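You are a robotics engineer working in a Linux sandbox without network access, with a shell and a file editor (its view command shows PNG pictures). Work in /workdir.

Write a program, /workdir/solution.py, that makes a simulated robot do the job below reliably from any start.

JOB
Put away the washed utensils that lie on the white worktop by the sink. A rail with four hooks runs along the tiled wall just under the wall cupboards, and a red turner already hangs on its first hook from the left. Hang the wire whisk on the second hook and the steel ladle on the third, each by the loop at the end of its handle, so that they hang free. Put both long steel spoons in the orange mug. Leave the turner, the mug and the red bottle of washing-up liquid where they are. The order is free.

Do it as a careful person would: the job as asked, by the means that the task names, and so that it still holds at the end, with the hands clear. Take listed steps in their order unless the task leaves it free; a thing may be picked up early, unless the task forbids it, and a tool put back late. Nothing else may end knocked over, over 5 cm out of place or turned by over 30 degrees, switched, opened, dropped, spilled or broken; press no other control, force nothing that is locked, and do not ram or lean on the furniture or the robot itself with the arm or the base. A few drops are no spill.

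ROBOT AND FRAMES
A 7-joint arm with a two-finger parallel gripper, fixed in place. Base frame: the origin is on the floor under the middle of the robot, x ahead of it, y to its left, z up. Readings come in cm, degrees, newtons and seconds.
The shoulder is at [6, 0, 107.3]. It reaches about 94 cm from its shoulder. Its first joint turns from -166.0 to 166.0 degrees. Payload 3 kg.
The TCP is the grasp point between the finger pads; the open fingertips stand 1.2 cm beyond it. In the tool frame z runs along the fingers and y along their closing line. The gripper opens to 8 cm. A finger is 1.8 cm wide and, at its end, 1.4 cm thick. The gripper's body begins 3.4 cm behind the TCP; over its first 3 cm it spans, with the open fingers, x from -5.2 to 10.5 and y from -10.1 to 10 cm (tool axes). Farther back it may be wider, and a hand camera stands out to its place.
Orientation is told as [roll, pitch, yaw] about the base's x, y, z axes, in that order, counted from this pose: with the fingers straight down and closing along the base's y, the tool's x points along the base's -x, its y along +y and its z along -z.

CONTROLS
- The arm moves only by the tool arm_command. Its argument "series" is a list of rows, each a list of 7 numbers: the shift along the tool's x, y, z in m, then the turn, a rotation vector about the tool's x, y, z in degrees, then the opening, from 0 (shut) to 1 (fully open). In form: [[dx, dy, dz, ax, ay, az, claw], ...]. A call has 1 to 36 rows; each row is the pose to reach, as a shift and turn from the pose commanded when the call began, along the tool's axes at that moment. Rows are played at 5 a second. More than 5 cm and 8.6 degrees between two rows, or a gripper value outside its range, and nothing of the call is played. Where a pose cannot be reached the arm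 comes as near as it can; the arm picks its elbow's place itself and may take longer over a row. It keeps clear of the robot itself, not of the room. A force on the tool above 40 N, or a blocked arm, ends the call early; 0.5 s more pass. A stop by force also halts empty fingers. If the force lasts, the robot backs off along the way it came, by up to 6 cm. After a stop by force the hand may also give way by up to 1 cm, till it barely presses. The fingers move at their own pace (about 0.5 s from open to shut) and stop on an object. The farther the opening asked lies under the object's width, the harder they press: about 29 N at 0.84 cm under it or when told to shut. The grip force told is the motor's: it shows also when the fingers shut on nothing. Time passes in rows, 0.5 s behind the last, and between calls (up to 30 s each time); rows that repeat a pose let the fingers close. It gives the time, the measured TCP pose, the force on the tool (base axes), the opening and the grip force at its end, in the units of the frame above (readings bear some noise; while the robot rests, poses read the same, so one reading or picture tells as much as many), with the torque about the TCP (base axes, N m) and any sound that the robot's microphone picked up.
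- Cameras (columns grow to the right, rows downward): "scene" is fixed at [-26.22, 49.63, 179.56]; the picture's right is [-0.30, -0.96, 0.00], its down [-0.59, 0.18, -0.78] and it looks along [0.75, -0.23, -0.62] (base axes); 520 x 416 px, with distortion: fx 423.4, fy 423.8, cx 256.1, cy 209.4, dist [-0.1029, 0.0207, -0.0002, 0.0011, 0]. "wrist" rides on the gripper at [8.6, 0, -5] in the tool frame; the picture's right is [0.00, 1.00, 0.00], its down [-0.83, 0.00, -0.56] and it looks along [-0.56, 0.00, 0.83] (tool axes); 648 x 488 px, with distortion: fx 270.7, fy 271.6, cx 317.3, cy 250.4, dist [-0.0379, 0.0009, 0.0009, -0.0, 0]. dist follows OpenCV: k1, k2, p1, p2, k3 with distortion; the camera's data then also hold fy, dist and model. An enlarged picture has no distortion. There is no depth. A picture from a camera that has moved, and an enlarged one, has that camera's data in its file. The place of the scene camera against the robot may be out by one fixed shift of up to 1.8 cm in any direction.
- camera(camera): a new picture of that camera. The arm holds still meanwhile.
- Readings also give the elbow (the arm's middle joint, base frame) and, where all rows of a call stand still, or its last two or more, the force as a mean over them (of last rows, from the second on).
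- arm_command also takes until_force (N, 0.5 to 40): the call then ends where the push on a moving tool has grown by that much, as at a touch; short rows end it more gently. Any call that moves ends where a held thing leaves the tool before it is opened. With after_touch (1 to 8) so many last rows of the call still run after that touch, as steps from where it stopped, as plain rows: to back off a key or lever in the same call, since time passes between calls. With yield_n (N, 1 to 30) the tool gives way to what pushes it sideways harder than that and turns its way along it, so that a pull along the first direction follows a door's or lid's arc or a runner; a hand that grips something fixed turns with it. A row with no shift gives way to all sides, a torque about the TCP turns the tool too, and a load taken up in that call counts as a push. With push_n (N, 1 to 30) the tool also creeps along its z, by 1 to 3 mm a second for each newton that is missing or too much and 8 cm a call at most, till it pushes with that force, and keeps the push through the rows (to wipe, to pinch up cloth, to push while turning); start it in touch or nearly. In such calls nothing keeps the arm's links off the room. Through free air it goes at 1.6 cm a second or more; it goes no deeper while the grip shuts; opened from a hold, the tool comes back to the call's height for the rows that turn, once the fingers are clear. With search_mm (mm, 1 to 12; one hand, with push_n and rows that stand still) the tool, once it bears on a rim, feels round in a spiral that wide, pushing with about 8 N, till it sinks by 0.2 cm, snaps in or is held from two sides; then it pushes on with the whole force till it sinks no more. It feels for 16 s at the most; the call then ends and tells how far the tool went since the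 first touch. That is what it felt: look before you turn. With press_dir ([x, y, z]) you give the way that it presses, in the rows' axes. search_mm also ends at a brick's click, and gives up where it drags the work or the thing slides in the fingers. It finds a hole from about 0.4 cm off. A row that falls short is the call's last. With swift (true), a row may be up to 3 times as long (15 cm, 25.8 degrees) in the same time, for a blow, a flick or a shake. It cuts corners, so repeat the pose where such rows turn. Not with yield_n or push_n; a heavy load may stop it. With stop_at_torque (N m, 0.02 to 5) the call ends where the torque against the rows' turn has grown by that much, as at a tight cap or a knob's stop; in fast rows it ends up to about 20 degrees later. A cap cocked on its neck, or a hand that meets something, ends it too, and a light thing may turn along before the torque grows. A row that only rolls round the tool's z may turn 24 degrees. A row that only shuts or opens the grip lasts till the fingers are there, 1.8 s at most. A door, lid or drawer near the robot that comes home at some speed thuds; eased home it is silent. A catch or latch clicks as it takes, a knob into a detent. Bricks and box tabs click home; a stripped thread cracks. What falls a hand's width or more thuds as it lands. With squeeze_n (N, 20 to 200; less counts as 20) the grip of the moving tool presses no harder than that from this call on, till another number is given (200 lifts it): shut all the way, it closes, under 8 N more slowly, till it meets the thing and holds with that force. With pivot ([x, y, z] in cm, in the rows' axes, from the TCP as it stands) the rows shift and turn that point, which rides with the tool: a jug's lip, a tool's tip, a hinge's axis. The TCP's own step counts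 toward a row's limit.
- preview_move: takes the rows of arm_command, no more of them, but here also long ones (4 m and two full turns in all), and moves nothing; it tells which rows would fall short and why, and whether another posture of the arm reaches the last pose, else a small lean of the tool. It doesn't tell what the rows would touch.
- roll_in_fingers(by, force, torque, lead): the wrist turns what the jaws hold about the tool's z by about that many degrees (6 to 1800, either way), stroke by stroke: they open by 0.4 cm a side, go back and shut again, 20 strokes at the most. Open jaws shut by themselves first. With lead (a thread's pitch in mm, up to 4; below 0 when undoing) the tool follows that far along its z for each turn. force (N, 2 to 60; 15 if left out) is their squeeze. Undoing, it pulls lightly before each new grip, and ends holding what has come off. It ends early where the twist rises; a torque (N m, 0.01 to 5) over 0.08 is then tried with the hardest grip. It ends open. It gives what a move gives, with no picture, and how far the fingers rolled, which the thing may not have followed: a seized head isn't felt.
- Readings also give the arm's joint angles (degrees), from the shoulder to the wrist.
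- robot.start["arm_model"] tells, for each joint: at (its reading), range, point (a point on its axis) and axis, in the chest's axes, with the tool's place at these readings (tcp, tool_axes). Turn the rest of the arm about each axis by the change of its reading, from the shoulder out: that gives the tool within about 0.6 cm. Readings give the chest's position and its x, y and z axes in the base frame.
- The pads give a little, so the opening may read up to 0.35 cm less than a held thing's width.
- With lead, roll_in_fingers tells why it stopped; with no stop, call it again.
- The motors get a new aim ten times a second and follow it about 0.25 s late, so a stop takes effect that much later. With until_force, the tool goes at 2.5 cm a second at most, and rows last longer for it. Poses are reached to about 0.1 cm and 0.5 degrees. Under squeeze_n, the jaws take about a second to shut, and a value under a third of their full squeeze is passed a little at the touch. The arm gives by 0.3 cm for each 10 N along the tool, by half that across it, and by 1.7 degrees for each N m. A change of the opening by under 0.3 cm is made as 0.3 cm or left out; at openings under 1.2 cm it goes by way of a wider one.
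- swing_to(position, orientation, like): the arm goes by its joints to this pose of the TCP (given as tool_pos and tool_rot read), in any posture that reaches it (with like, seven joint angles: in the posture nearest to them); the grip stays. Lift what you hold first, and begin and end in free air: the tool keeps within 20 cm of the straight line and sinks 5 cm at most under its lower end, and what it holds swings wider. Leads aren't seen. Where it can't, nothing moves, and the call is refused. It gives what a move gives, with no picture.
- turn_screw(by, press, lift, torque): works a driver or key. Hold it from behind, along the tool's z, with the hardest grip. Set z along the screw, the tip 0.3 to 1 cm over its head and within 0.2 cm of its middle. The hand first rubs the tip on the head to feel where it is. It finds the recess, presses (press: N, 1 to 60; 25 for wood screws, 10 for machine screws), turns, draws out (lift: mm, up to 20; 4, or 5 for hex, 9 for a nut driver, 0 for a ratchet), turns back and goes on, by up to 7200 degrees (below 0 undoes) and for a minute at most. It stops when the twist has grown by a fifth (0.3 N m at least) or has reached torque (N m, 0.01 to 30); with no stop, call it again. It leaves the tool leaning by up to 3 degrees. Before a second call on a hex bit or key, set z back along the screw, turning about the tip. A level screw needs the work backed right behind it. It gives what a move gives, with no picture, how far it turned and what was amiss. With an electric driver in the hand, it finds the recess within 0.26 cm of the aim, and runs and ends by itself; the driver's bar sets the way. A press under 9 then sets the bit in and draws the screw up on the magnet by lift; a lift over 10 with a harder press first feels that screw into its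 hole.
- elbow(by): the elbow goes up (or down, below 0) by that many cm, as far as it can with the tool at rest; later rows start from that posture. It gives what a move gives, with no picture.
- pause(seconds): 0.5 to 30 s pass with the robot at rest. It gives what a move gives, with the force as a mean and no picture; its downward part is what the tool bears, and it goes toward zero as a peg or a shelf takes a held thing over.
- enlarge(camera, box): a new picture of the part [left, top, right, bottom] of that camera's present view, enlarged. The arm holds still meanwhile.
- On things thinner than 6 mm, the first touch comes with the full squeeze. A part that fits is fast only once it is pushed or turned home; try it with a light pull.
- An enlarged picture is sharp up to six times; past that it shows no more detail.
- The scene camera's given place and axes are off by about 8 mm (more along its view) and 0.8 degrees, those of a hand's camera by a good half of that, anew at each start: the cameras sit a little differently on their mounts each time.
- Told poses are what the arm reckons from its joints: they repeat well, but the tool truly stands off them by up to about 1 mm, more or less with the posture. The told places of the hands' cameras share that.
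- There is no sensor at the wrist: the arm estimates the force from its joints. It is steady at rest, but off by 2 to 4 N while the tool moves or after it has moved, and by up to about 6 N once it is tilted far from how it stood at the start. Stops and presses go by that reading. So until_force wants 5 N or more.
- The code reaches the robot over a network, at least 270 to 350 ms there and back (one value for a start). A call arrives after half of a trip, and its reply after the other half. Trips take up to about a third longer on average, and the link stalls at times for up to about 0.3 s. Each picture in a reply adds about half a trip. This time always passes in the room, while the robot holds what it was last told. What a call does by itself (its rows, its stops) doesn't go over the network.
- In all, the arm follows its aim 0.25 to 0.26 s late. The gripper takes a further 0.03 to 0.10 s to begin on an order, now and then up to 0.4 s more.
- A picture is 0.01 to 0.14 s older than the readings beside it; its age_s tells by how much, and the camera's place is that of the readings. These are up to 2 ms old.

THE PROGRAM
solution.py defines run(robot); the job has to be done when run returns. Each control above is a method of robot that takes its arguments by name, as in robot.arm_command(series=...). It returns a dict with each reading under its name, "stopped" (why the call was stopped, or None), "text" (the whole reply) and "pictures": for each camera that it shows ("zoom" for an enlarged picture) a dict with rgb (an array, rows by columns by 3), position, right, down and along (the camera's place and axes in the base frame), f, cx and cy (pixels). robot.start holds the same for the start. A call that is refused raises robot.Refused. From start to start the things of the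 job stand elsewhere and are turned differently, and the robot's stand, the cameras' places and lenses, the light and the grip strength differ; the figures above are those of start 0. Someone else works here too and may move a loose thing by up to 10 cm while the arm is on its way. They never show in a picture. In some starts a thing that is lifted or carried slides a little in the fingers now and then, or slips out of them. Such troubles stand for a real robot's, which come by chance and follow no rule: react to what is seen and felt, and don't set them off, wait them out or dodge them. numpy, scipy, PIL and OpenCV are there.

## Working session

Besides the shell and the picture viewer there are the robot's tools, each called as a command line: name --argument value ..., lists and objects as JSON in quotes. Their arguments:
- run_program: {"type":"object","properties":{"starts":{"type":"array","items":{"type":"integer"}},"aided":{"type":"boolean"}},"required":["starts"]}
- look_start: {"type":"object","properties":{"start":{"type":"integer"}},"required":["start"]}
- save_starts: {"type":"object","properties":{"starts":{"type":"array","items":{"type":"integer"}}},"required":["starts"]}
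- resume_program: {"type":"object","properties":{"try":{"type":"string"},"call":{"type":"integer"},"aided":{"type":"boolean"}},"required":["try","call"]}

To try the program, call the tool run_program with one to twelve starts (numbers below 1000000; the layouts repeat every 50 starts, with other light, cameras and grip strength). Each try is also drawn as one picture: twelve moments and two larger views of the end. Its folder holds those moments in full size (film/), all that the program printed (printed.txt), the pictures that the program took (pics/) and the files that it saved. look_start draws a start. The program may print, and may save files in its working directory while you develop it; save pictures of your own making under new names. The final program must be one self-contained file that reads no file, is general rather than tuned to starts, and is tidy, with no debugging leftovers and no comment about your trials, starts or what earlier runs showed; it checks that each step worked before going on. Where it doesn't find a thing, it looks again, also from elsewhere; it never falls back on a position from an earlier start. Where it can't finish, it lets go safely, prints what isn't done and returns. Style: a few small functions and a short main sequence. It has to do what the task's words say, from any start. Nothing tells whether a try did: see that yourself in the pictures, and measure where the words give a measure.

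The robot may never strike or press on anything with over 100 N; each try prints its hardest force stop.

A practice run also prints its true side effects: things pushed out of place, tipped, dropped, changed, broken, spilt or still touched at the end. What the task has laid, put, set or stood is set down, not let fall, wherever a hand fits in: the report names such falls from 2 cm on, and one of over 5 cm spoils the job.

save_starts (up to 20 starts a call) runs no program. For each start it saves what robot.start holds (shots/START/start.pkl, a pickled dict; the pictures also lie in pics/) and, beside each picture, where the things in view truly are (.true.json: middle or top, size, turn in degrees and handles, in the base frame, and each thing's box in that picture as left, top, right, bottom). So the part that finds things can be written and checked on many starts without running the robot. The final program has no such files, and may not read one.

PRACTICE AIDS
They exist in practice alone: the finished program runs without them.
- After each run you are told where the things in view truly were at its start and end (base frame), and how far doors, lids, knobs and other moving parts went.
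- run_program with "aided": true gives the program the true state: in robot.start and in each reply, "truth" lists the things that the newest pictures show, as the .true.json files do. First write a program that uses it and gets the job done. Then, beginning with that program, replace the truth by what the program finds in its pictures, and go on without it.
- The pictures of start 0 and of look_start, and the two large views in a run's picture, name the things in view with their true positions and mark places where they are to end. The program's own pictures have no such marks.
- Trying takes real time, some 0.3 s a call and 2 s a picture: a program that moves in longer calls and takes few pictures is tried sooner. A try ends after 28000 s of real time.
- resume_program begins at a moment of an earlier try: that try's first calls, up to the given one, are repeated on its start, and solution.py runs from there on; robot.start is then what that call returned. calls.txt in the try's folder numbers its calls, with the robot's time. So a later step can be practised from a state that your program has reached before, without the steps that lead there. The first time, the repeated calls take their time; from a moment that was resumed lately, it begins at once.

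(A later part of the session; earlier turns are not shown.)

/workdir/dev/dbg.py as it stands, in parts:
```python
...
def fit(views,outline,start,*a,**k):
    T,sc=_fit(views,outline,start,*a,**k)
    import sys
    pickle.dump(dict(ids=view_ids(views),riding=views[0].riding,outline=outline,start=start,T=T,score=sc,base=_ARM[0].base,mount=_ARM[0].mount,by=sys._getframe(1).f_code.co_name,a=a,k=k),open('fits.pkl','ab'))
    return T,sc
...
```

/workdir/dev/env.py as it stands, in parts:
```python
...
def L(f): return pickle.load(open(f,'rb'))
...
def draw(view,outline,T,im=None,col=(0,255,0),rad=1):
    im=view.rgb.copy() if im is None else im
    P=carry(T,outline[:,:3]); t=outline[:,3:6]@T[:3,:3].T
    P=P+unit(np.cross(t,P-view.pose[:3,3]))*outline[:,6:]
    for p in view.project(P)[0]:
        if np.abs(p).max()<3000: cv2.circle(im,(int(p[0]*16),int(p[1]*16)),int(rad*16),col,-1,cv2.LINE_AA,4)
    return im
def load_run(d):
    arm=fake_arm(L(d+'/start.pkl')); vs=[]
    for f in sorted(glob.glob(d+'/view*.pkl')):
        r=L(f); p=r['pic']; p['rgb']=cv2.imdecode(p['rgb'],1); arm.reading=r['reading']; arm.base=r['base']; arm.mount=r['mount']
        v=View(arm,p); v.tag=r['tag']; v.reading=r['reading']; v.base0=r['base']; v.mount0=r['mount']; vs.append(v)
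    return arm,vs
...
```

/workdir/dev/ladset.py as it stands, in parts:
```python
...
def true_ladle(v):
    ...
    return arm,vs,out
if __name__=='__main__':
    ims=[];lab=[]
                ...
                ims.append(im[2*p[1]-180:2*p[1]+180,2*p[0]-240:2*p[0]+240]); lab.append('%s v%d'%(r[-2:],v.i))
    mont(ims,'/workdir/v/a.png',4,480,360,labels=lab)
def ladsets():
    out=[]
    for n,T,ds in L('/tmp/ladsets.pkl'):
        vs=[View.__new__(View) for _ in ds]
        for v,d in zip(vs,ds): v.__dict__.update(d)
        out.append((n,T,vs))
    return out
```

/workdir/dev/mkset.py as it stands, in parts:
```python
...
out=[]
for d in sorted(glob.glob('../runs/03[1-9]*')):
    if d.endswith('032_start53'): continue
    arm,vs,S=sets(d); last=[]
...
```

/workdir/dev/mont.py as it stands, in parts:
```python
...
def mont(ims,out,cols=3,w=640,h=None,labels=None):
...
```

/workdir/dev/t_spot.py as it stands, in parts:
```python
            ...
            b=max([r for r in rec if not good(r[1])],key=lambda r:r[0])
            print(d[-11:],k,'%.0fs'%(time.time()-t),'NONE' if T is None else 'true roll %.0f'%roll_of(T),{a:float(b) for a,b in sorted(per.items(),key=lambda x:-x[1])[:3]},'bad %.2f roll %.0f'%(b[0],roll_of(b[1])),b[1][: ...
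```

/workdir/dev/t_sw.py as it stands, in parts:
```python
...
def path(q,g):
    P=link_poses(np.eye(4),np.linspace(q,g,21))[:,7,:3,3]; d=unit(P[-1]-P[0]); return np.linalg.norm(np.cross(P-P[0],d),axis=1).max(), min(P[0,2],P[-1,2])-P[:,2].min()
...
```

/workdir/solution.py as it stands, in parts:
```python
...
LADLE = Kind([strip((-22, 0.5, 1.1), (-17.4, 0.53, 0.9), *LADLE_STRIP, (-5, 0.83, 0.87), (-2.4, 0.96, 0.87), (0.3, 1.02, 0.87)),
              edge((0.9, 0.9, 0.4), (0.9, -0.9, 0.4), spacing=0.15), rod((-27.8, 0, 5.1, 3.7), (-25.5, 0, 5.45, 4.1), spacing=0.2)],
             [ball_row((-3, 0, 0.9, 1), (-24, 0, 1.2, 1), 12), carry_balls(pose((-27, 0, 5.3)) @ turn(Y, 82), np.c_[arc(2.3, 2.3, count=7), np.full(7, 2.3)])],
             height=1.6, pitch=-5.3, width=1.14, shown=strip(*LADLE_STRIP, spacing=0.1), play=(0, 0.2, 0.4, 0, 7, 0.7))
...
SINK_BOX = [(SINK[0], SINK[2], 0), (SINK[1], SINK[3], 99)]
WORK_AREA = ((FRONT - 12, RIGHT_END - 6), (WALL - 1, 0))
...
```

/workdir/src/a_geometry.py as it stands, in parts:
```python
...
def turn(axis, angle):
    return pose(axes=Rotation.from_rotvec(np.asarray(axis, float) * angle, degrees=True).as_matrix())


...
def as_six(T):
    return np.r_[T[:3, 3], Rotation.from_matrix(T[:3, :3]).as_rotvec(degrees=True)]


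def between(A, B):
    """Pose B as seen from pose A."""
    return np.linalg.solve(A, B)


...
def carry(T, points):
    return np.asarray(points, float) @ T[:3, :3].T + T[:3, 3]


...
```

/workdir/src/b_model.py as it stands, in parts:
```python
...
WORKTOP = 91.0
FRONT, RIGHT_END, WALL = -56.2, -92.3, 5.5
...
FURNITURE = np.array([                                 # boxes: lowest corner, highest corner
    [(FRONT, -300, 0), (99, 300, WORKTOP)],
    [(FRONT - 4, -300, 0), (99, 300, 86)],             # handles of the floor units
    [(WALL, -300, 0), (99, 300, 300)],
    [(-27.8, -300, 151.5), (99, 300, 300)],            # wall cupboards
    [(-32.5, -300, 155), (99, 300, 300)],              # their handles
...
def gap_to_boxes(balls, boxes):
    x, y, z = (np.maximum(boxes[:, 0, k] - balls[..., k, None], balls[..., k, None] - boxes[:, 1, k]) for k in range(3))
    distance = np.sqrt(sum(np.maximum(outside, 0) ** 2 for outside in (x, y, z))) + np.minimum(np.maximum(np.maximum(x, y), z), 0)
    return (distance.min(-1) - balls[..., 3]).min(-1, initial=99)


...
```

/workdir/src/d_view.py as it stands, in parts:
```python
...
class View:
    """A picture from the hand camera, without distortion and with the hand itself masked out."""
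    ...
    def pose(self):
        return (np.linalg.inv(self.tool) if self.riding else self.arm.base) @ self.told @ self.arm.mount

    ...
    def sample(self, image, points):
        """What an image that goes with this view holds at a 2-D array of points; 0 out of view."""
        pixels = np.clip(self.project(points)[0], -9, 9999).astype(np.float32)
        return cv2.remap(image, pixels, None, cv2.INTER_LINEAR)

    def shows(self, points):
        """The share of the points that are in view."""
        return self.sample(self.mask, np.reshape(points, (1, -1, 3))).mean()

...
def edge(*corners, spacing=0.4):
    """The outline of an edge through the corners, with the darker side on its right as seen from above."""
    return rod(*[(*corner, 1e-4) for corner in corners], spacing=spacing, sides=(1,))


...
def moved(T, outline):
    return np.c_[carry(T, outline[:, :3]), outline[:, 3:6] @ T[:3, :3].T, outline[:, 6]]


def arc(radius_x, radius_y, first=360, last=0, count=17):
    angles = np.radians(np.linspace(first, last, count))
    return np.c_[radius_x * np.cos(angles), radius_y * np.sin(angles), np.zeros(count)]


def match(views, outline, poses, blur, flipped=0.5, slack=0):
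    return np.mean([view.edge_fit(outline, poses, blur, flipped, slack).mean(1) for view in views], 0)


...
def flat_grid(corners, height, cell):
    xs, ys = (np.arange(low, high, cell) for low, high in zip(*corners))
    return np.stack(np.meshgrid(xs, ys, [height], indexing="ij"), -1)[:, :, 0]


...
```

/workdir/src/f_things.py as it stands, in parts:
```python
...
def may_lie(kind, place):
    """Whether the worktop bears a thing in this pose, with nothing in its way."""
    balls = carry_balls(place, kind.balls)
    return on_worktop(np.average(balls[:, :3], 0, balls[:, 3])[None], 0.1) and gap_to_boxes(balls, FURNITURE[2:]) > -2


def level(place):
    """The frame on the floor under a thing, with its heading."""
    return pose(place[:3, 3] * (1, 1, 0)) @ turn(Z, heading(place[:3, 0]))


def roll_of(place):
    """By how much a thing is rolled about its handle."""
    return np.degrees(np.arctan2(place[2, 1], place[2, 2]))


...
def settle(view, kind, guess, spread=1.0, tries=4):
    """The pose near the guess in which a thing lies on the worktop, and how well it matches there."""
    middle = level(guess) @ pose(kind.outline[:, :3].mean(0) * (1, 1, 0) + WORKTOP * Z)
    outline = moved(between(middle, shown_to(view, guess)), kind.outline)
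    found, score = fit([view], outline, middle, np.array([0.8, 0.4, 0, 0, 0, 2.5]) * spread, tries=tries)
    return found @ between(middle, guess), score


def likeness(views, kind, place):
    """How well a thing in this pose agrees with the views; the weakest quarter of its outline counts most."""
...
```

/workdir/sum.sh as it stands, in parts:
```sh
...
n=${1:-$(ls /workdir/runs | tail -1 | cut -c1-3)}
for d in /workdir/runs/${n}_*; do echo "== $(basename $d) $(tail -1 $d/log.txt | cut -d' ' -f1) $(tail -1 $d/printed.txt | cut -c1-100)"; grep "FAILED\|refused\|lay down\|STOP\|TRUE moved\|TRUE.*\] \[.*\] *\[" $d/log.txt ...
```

```bash
cd /workdir/dev && cat > t_spot2.py <<'E'
from ladset import *
S=ladsets()
def patches(views):
    grid = flat_grid(WORK_AREA, WORKTOP+4.3, 0.35)
    bare = gap_to_boxes(np.dstack([grid-4.3*Z, np.ones(grid.shape[:2])])[:, :, None], np.r_[FURNITURE[2:], [SINK_BOX]]) > 0
    bare &= (grid[..., 0] > FRONT+1) & (grid[..., 1] > RIGHT_END + 1)
    shown = np.array([view.sample(view.mask, grid) * bare for view in views])
    dark = np.array([cv2.morphologyEx(cv2.GaussianBlur(view.sample(view.shade, grid),(0,0),.7), cv2.MORPH_BLACKHAT, np.ones((33, 33))) for view in views])
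    p=ndimage.gaussian_filter((shown*np.clip(2*dark-.6,0,1)).sum(0)/np.maximum(shown.sum(0),1),6).astype(np.float32)
    out=[]
    for r in range(3):
        j,i=cv2.minMaxLoc(p)[3]; out.append((p[i,j],grid[i,j]*(1,1,0))); cv2.circle(p,(j,i),16,0,-1)
    return out
BOWL_=np.array([-26,0,5.3])
yaws=np.arange(0,360,1.5)
around = np.array([[turn(Z, yaw) @ pose(-carry(rest, BOWL_) * (1, 1, 0)) @ rest for yaw in yaws] for rest in LADLE.rests])
rolls=np.array([round(roll_of(r)) for r in LADLE.rests])
def sm(view,poses):
    s=np.sign((np.linalg.inv(poses)@view.pose)[:,2,3]-.87); P=poses.copy(); P[:,:,1]*=s[:,None]; return P
part=int(sys.argv[1])
for n,T,views in S[part::2]:
    t=time.time(); res=[]; PP=patches(views)
    for val,spot_ in PP:
        poses=(pose(spot_)@around).reshape(-1,4,4)
        sc=np.mean([match([v],LADLE.outline,sm(v,poses),1.1,slack=4) for v in views],0).reshape(12,-1)
        for r in np.argsort(-sc.max(1))[:4]:
            g=poses.reshape(12,-1,4,4)[r,sc[r].argmax()]
            c=[settle(v,LADLE,g,.6,1)[0] for v in views if v.shows(carry(g,LADLE.outline[:,:3]))>.6]
            if not c: continue
            P=max(c,key=lambda P:likeness(views,LADLE,P)-.03*np.sum((carry(P,BOWL_)-spot_)[:2]**2))
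            good=T is not None and np.abs(as_six(between(level(T),level(P)))[[0,1,5]]/(3,2,8)).max()<1
            res.append((good,rolls[r],val,sc[r].max(),likeness(views,LADLE,P)*may_lie(LADLE,P),np.linalg.norm((carry(P,BOWL_)-spot_)[:2])))
    res.sort(key=lambda r:-(r[4]-.03*r[5]**2))
    f=lambda r:'[%d p%.2f c%.2f l%.2f d%.1f]'%r[1:]
    print(n,'%.0fs'%(time.time()-t),'NONE' if T is None else 'roll %.0f'%roll_of(T),*[f(r) for r in res if r[0]][:3],'BAD',*[f(r) for r in res if not r[0]][:2],flush=True)
E
export OMP_NUM_THREADS=1 OPENBLAS_NUM_THREADS=1; timeout 570 python t_spot2.py 0 > /tmp/ka.txt & timeout 570 python t_spot2.py 1 > /tmp/kb.txt; wait; cat /tmp/ka.txt /tmp/kb.txt | sort | sed 's/_start/_/'
```

```text
031_55 0 4s roll 0 [0 p0.58 c0.59 l0.68 d0.4] [180 p0.58 c0.42 l0.50 d1.0] [-30 p0.58 c0.45 l0.57 d1.9] BAD [0 p0.31 c0.35 l0.39 d0.2] [-150 p0.31 c0.25 l0.28 d0.7]
031_55 1 5s roll 0 [0 p0.56 c0.74 l0.66 d0.5] [-30 p0.56 c0.50 l0.75 d2.2] [180 p0.56 c0.62 l0.51 d0.6] BAD [0 p0.32 c0.53 l0.43 d1.4] [-30 p0.32 c0.42 l0.45 d1.7]
031_55 2 4s NONE BAD [0 p0.25 c0.38 l0.31 d0.5] [115 p0.25 c0.42 l0.40 d2.3]
031_64 0 5s roll 0 [0 p0.57 c0.71 l0.69 d0.3] [-30 p0.57 c0.49 l0.72 d2.3] [180 p0.57 c0.58 l0.53 d0.4] BAD [-115 p0.36 c0.35 l0.62 d3.2] [84 p0.40 c0.35 l0.35 d1.4]
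031_64 1 4s NONE BAD [54 p0.24 c0.24 l0.41 d0.7] [84 p0.24 c0.25 l0.41 d0.8]
031_68 0 4s roll 0 [0 p0.54 c0.69 l0.65 d0.1] [-30 p0.54 c0.52 l0.67 d2.1] [30 p0.54 c0.50 l0.62 d2.3] BAD [0 p0.32 c0.45 l0.36 d0.2] [30 p0.32 c0.38 l0.26 d0.3]
031_68 1 5s roll 0 [0 p0.68 c0.61 l0.74 d0.1] [180 p0.68 c0.56 l0.58 d0.1] [-30 p0.68 c0.41 l0.67 d2.4] BAD [-115 p0.39 c0.29 l0.75 d3.4] [-84 p0.39 c0.23 l0.66 d3.0]
031_68 3 4s NONE BAD [54 p0.40 c0.32 l0.37 d2.2] [54 p0.18 c0.19 l0.22 d0.8]
031_72 0 4s roll 0 [0 p0.62 c0.65 l0.66 d0.1] [-30 p0.62 c0.43 l0.58 d1.6] [30 p0.62 c0.46 l0.59 d2.2] BAD [-30 p0.38 c0.38 l0.33 d0.8] [-54 p0.38 c0.27 l0.37 d2.1]
031_72 1 6s roll 0 [0 p0.58 c0.71 l0.71 d0.3] [30 p0.58 c0.48 l0.72 d1.9] [180 p0.58 c0.52 l0.49 d0.5] BAD [-30 p0.38 c0.59 l0.51 d0.6] [0 p0.38 c0.47 l0.50 d1.6]
031_72 2 5s roll 0 [0 p0.46 c0.63 l0.76 d0.4] BAD [84 p0.46 c0.58 l0.48 d0.7] [115 p0.46 c0.59 l0.46 d0.7]
031_72 4 4s NONE BAD [84 p0.27 c0.26 l0.00 d0.5] [115 p0.19 c0.35 l0.00 d1.0]
031_73 0 4s roll 0 [0 p0.55 c0.57 l0.69 d0.6] [180 p0.55 c0.39 l0.60 d0.9] [-30 p0.55 c0.38 l0.66 d2.2] BAD [0 p0.34 c0.40 l0.29 d0.7] [30 p0.34 c0.30 l0.35 d1.7]
031_73 1 5s NONE BAD [-84 p0.29 c0.32 l0.43 d1.0] [84 p0.40 c0.41 l0.39 d0.7]
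031_76 0 4s roll 0 [0 p0.39 c0.53 l0.57 d0.2] BAD [84 p0.39 c0.59 l0.37 d0.6] [115 p0.39 c0.54 l0.35 d0.2]
031_76 1 5s roll 0 [0 p0.51 c0.79 l0.72 d0.2] [-30 p0.51 c0.55 l0.69 d2.1] [-150 p0.51 c0.62 l0.46 d0.3] BAD [-30 p0.27 c0.50 l0.39 d1.2] [0 p0.27 c0.53 l0.35 d1.1]
031_76 2 4s NONE BAD [30 p0.18 c0.43 l0.26 d0.5] [0 p0.18 c0.46 l0.27 d0.9]
032_51 0 4s roll 0 [0 p0.51 c0.52 l0.66 d1.0] BAD [-30 p0.51 c0.45 l0.44 d1.3] [0 p0.33 c0.39 l0.34 d0.6]
032_51 1 4s NONE BAD [30 p0.15 c0.24 l0.24 d0.1] [150 p0.18 c0.22 l0.12 d1.0]
032_54 0 4s roll 0 [0 p0.55 c0.55 l0.54 d0.6] [150 p0.55 c0.43 l0.50 d1.1] BAD [115 p0.55 c0.46 l0.37 d1.4] [0 p0.36 c0.37 l0.30 d0.6]
032_54 1 5s roll -28 [-30 p0.48 c0.40 l0.75 d1.3] [-150 p0.48 c0.49 l0.59 d1.1] [-54 p0.48 c0.52 l0.63 d1.5] BAD [-30 p0.35 c0.41 l0.45 d0.4] [-115 p0.48 c0.39 l0.48 d1.3]
032_54 2 3s roll -52 [-54 p0.48 c0.65 l0.81 d1.2] [-84 p0.48 c0.47 l0.72 d1.8] [-115 p0.48 c0.47 l0.59 d1.2] BAD [-30 p0.33 c0.56 l0.35 d0.6] [-54 p0.33 c0.42 l0.38 d1.3]
032_54 3 4s roll -52 [-84 p0.43 c0.50 l0.78 d1.4] [-54 p0.43 c0.62 l0.61 d0.7] [-115 p0.43 c0.49 l0.65 d1.6] BAD [-30 p0.35 c0.40 l0.53 d1.0] [0 p0.35 c0.30 l0.49 d1.9]
032_54 7 3s roll -88 [-84 p0.48 c0.68 l0.81 d1.2] [-115 p0.48 c0.67 l0.60 d0.5] [-54 p0.48 c0.63 l0.54 d1.0] BAD [30 p0.22 c0.17 l0.17 d0.4] [84 p0.25 c0.26 l0.00 d0.3]
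032_54 8 3s roll -88 [-84 p0.51 c0.73 l0.62 d0.2] [-115 p0.51 c0.64 l0.60 d1.0] [-54 p0.51 c0.59 l0.43 d0.4] BAD [115 p0.41 c0.35 l0.00 d0.3] [84 p0.27 c0.25 l0.00 d0.9]
032_56 0 3s roll 0 [0 p0.43 c0.86 l0.67 d0.4] [30 p0.43 c0.61 l0.63 d1.7] [-30 p0.43 c0.60 l0.62 d2.2] BAD [84 p0.29 c0.42 l0.57 d1.9] [115 p0.29 c0.37 l0.43 d1.1]
032_56 1 5s roll 0 [0 p0.56 c0.68 l0.61 d0.5] [180 p0.56 c0.55 l0.44 d0.5] BAD [115 p0.56 c0.52 l0.42 d0.4] [30 p0.69 c0.56 l0.42 d0.6]
032_56 2 3s roll -88 [-84 p0.45 c0.86 l0.67 d0.2] [-115 p0.45 c0.73 l0.55 d0.7] [-30 p0.45 c0.60 l0.41 d0.5] BAD [-30 p0.26 c0.27 l0.18 d1.5] [-150 p0.26 c0.42 l0.00 d1.3]
032_56 3 4s roll -88 [-84 p0.39 c0.67 l0.73 d1.1] [-115 p0.39 c0.63 l0.56 d0.8] [-54 p0.39 c0.59 l0.51 d0.8] BAD [0 p0.31 c0.11 l0.20 d0.4] [-54 p0.31 c0.11 l0.13 d0.4]
032_57 0 3s roll 0 [0 p0.44 c0.90 l0.74 d0.4] [30 p0.44 c0.66 l0.66 d1.7] [-30 p0.44 c0.58 l0.63 d2.6] BAD [-115 p0.44 c0.53 l0.33 d0.4] [-30 p0.39 c0.42 l0.00 d0.8]
032_57 1 4s roll 0 [0 p0.56 c0.67 l0.59 d0.7] [-150 p0.56 c0.58 l0.47 d0.9] [30 p0.56 c0.49 l0.52 d1.8] BAD [-30 p0.25 c0.42 l0.30 d0.7] [30 p0.32 c0.16 l0.25 d1.4]
032_57 2 3s NONE BAD [30 p0.20 c0.17 l0.00 d0.5] [0 p0.20 c0.17 l0.00 d0.5]
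032_58 0 3s roll 0 [0 p0.51 c0.70 l0.67 d0.4] [-30 p0.51 c0.53 l0.69 d2.2] [30 p0.51 c0.49 l0.58 d2.0] BAD [0 p0.32 c0.47 l0.40 d0.8] [30 p0.32 c0.42 l0.33 d0.9]
032_58 1 4s roll 4 [0 p0.52 c0.66 l0.61 d0.3] [30 p0.52 c0.47 l0.57 d1.5] [180 p0.52 c0.55 l0.43 d0.5] BAD [0 p0.37 c0.47 l0.41 d1.5] [30 p0.37 c0.39 l0.39 d2.1]
032_58 2 3s NONE BAD [0 p0.21 c0.42 l0.26 d0.4] [30 p0.21 c0.35 l0.26 d1.7]
032_59 0 3s roll 0 [0 p0.39 c0.74 l0.66 d0.7] [-30 p0.39 c0.50 l0.64 d2.6] [150 p0.39 c0.50 l0.47 d1.1] BAD [115 p0.40 c0.29 l0.00 d0.2] [84 p0.28 c0.28 l0.00 d1.2]
032_59 1 4s NONE BAD [-84 p0.21 c0.53 l0.37 d1.5] [-150 p0.21 c0.43 l0.29 d1.2]
032_60 0 3s roll 0 [0 p0.59 c0.60 l0.63 d0.8] [30 p0.59 c0.43 l0.60 d2.0] [180 p0.59 c0.42 l0.42 d1.2] BAD [84 p0.32 c0.34 l0.38 d1.1] [115 p0.32 c0.34 l0.39 d1.8]
032_60 1 4s roll 0 [0 p0.62 c0.75 l0.66 d0.4] [-30 p0.62 c0.55 l0.62 d2.2] [180 p0.62 c0.63 l0.47 d0.1] BAD [84 p0.44 c0.48 l0.74 d0.4] [150 p0.44 c0.41 l0.60 d0.5]
032_60 2 3s NONE BAD [84 p0.19 c0.40 l0.19 d0.3] [115 p0.19 c0.33 l0.19 d1.0]
```

```bash
cd /workdir/dev && cat > t_close.py <<'E'
from ladset import *
from fits import load_fits
if not os.path.exists('/tmp/close.pkl') if (os:=__import__('os')) else 0:
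    out=[]
    for d in sorted(glob.glob('../runs/03[1-9]*')):
        arm,vs=load_run(d)
        for l in open(d+'/log.txt'):
            if 'close ladle' in l:
                i=int(l.split()[-1]); v=vs[i]; T=true_ladle(v)
                if T is None or d.endswith('032_start53'): continue
                out.append((d[-11:]+' v%d'%i,T,{**v.__dict__,'arm':types.SimpleNamespace(base=v.base0,mount=v.mount0),'cache':{}}))
    pickle.dump(out,open('/tmp/close.pkl','wb'))
def closeset():
    out=[]
    for n,T,d in L('/tmp/close.pkl'):
        v=View.__new__(View); v.__dict__.update(d); out.append((n,T,v))
    return out
def rim(c=(-25.2,0,5.3),tilt=82,r=4.05): return moved(pose(c)@turn(Y,tilt),edge(*arc(r,r,count=33),spacing=.4))
if __name__=='__main__':
    C=[c for c in closeset() if between(c[1],c[2].pose)[0,3]>-6]; print(len(C)); ims=[];lab=[]
    for n,T,v in C:
        P,sc=settle(v,LADLE,T,.5,1)
        F,s2=fit([v],rim((0,0,0)),P@pose((-25.2,0,5.3)),(.6,.3,.3,0,3,0),tries=2,flipped=0)
        print(n,'%.0f'%roll_of(T),'%.2f'%sc,as_six(between(T,P))[[0,1,5]],'rim %.2f'%s2,as_six(between(T,F)),as_six(between(P,F))[:3])
        if len(ims)<12: ims.append(draw(v,rim((0,0,0)),F,draw(v,np.r_[LADLE.outline,rim()],P,col=(255,0,0)))); lab.append(n)
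    mont(ims,'/workdir/v/a.png',4,480,360,labels=lab)
E
python t_close.py
```

```text
14
032_start51 v22 0 0.61 [-0.17 -0.57 -1.  ] rim 1.09 [-25.26   0.07   5.5   -0.05   4.95  -1.  ] [-25.09   0.19   5.48]
032_start54 v22 0 0.48 [-1.28  0.13  1.7 ] rim 1.07 [-25.39  -0.14   5.5    0.08   5.16   1.71] [-24.11   0.46   5.38]
032_start54 v44 -52 0.35 [-0.27 -0.08  0.  ] rim 1.00 [-25.49  -0.2    5.65   0.     3.88   0.  ] [-25.22  -0.11   5.75]
032_start54 v76 -52 0.59 [-0.77  0.1   0.82] rim 0.83 [-25.52  -0.36   5.53   0.     4.01   0.82] [-24.65  -0.11   5.82]
032_start54 v93 -52 0.60 [-0.31  0.01  0.3 ] rim 0.82 [-25.41  -0.24   5.69  -0.     6.05   0.3 ] [-25.06  -0.12   5.83]
032_start56 v35 -28 0.52 [-0.18 -0.31 -0.05] rim 1.34 [-25.4   -0.11   5.51  -0.     4.85  -0.05] [-25.23   0.17   5.64]
032_start56 v44 -88 0.48 [-0.49  0.06  0.06] rim 1.16 [-25.68  -0.43   4.96  -0.23   3.51   0.05] [-24.98  -0.48   5.66]
032_start56 v71 -88 0.49 [-0.01  0.    0.04] rim 1.13 [-25.71  -0.45   4.96  -0.16   3.44   0.04] [-25.55  -0.44   5.63]
032_start56 v81 -88 0.52 [-1.24  0.13  0.05] rim 1.17 [-25.75  -0.38   4.95  -0.18   3.51   0.04] [-24.34  -0.51   5.61]
032_start57 v23 0 0.67 [-0.08 -0.22  0.42] rim 0.86 [-25.05  -0.24   5.64   0.03   3.14   0.43] [-24.97   0.17   5.63]
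032_start57 v32 0 0.57 [-1.27  0.02  0.65] rim 1.25 [-25.22  -0.08   5.72   0.04   4.02   0.66] [-23.95   0.19   5.6 ]
032_start58 v34 4 0.45 [ 0.42 -0.28  0.43] rim 1.08 [-24.99  -0.02   5.39   0.02   5.63   0.43] [-25.42   0.45   5.39]
032_start59 v22 0 0.47 [-0.11 -0.23  0.97] rim 1.09 [-25.54  -0.21   5.37   0.07   1.97   0.97] [-25.42   0.45   5.35]
032_start60 v36 0 0.38 [-0.14  0.33  1.16] rim 1.30 [-25.41   0.19   5.35   0.09   1.94   1.16] [-25.26   0.39   5.34]
```

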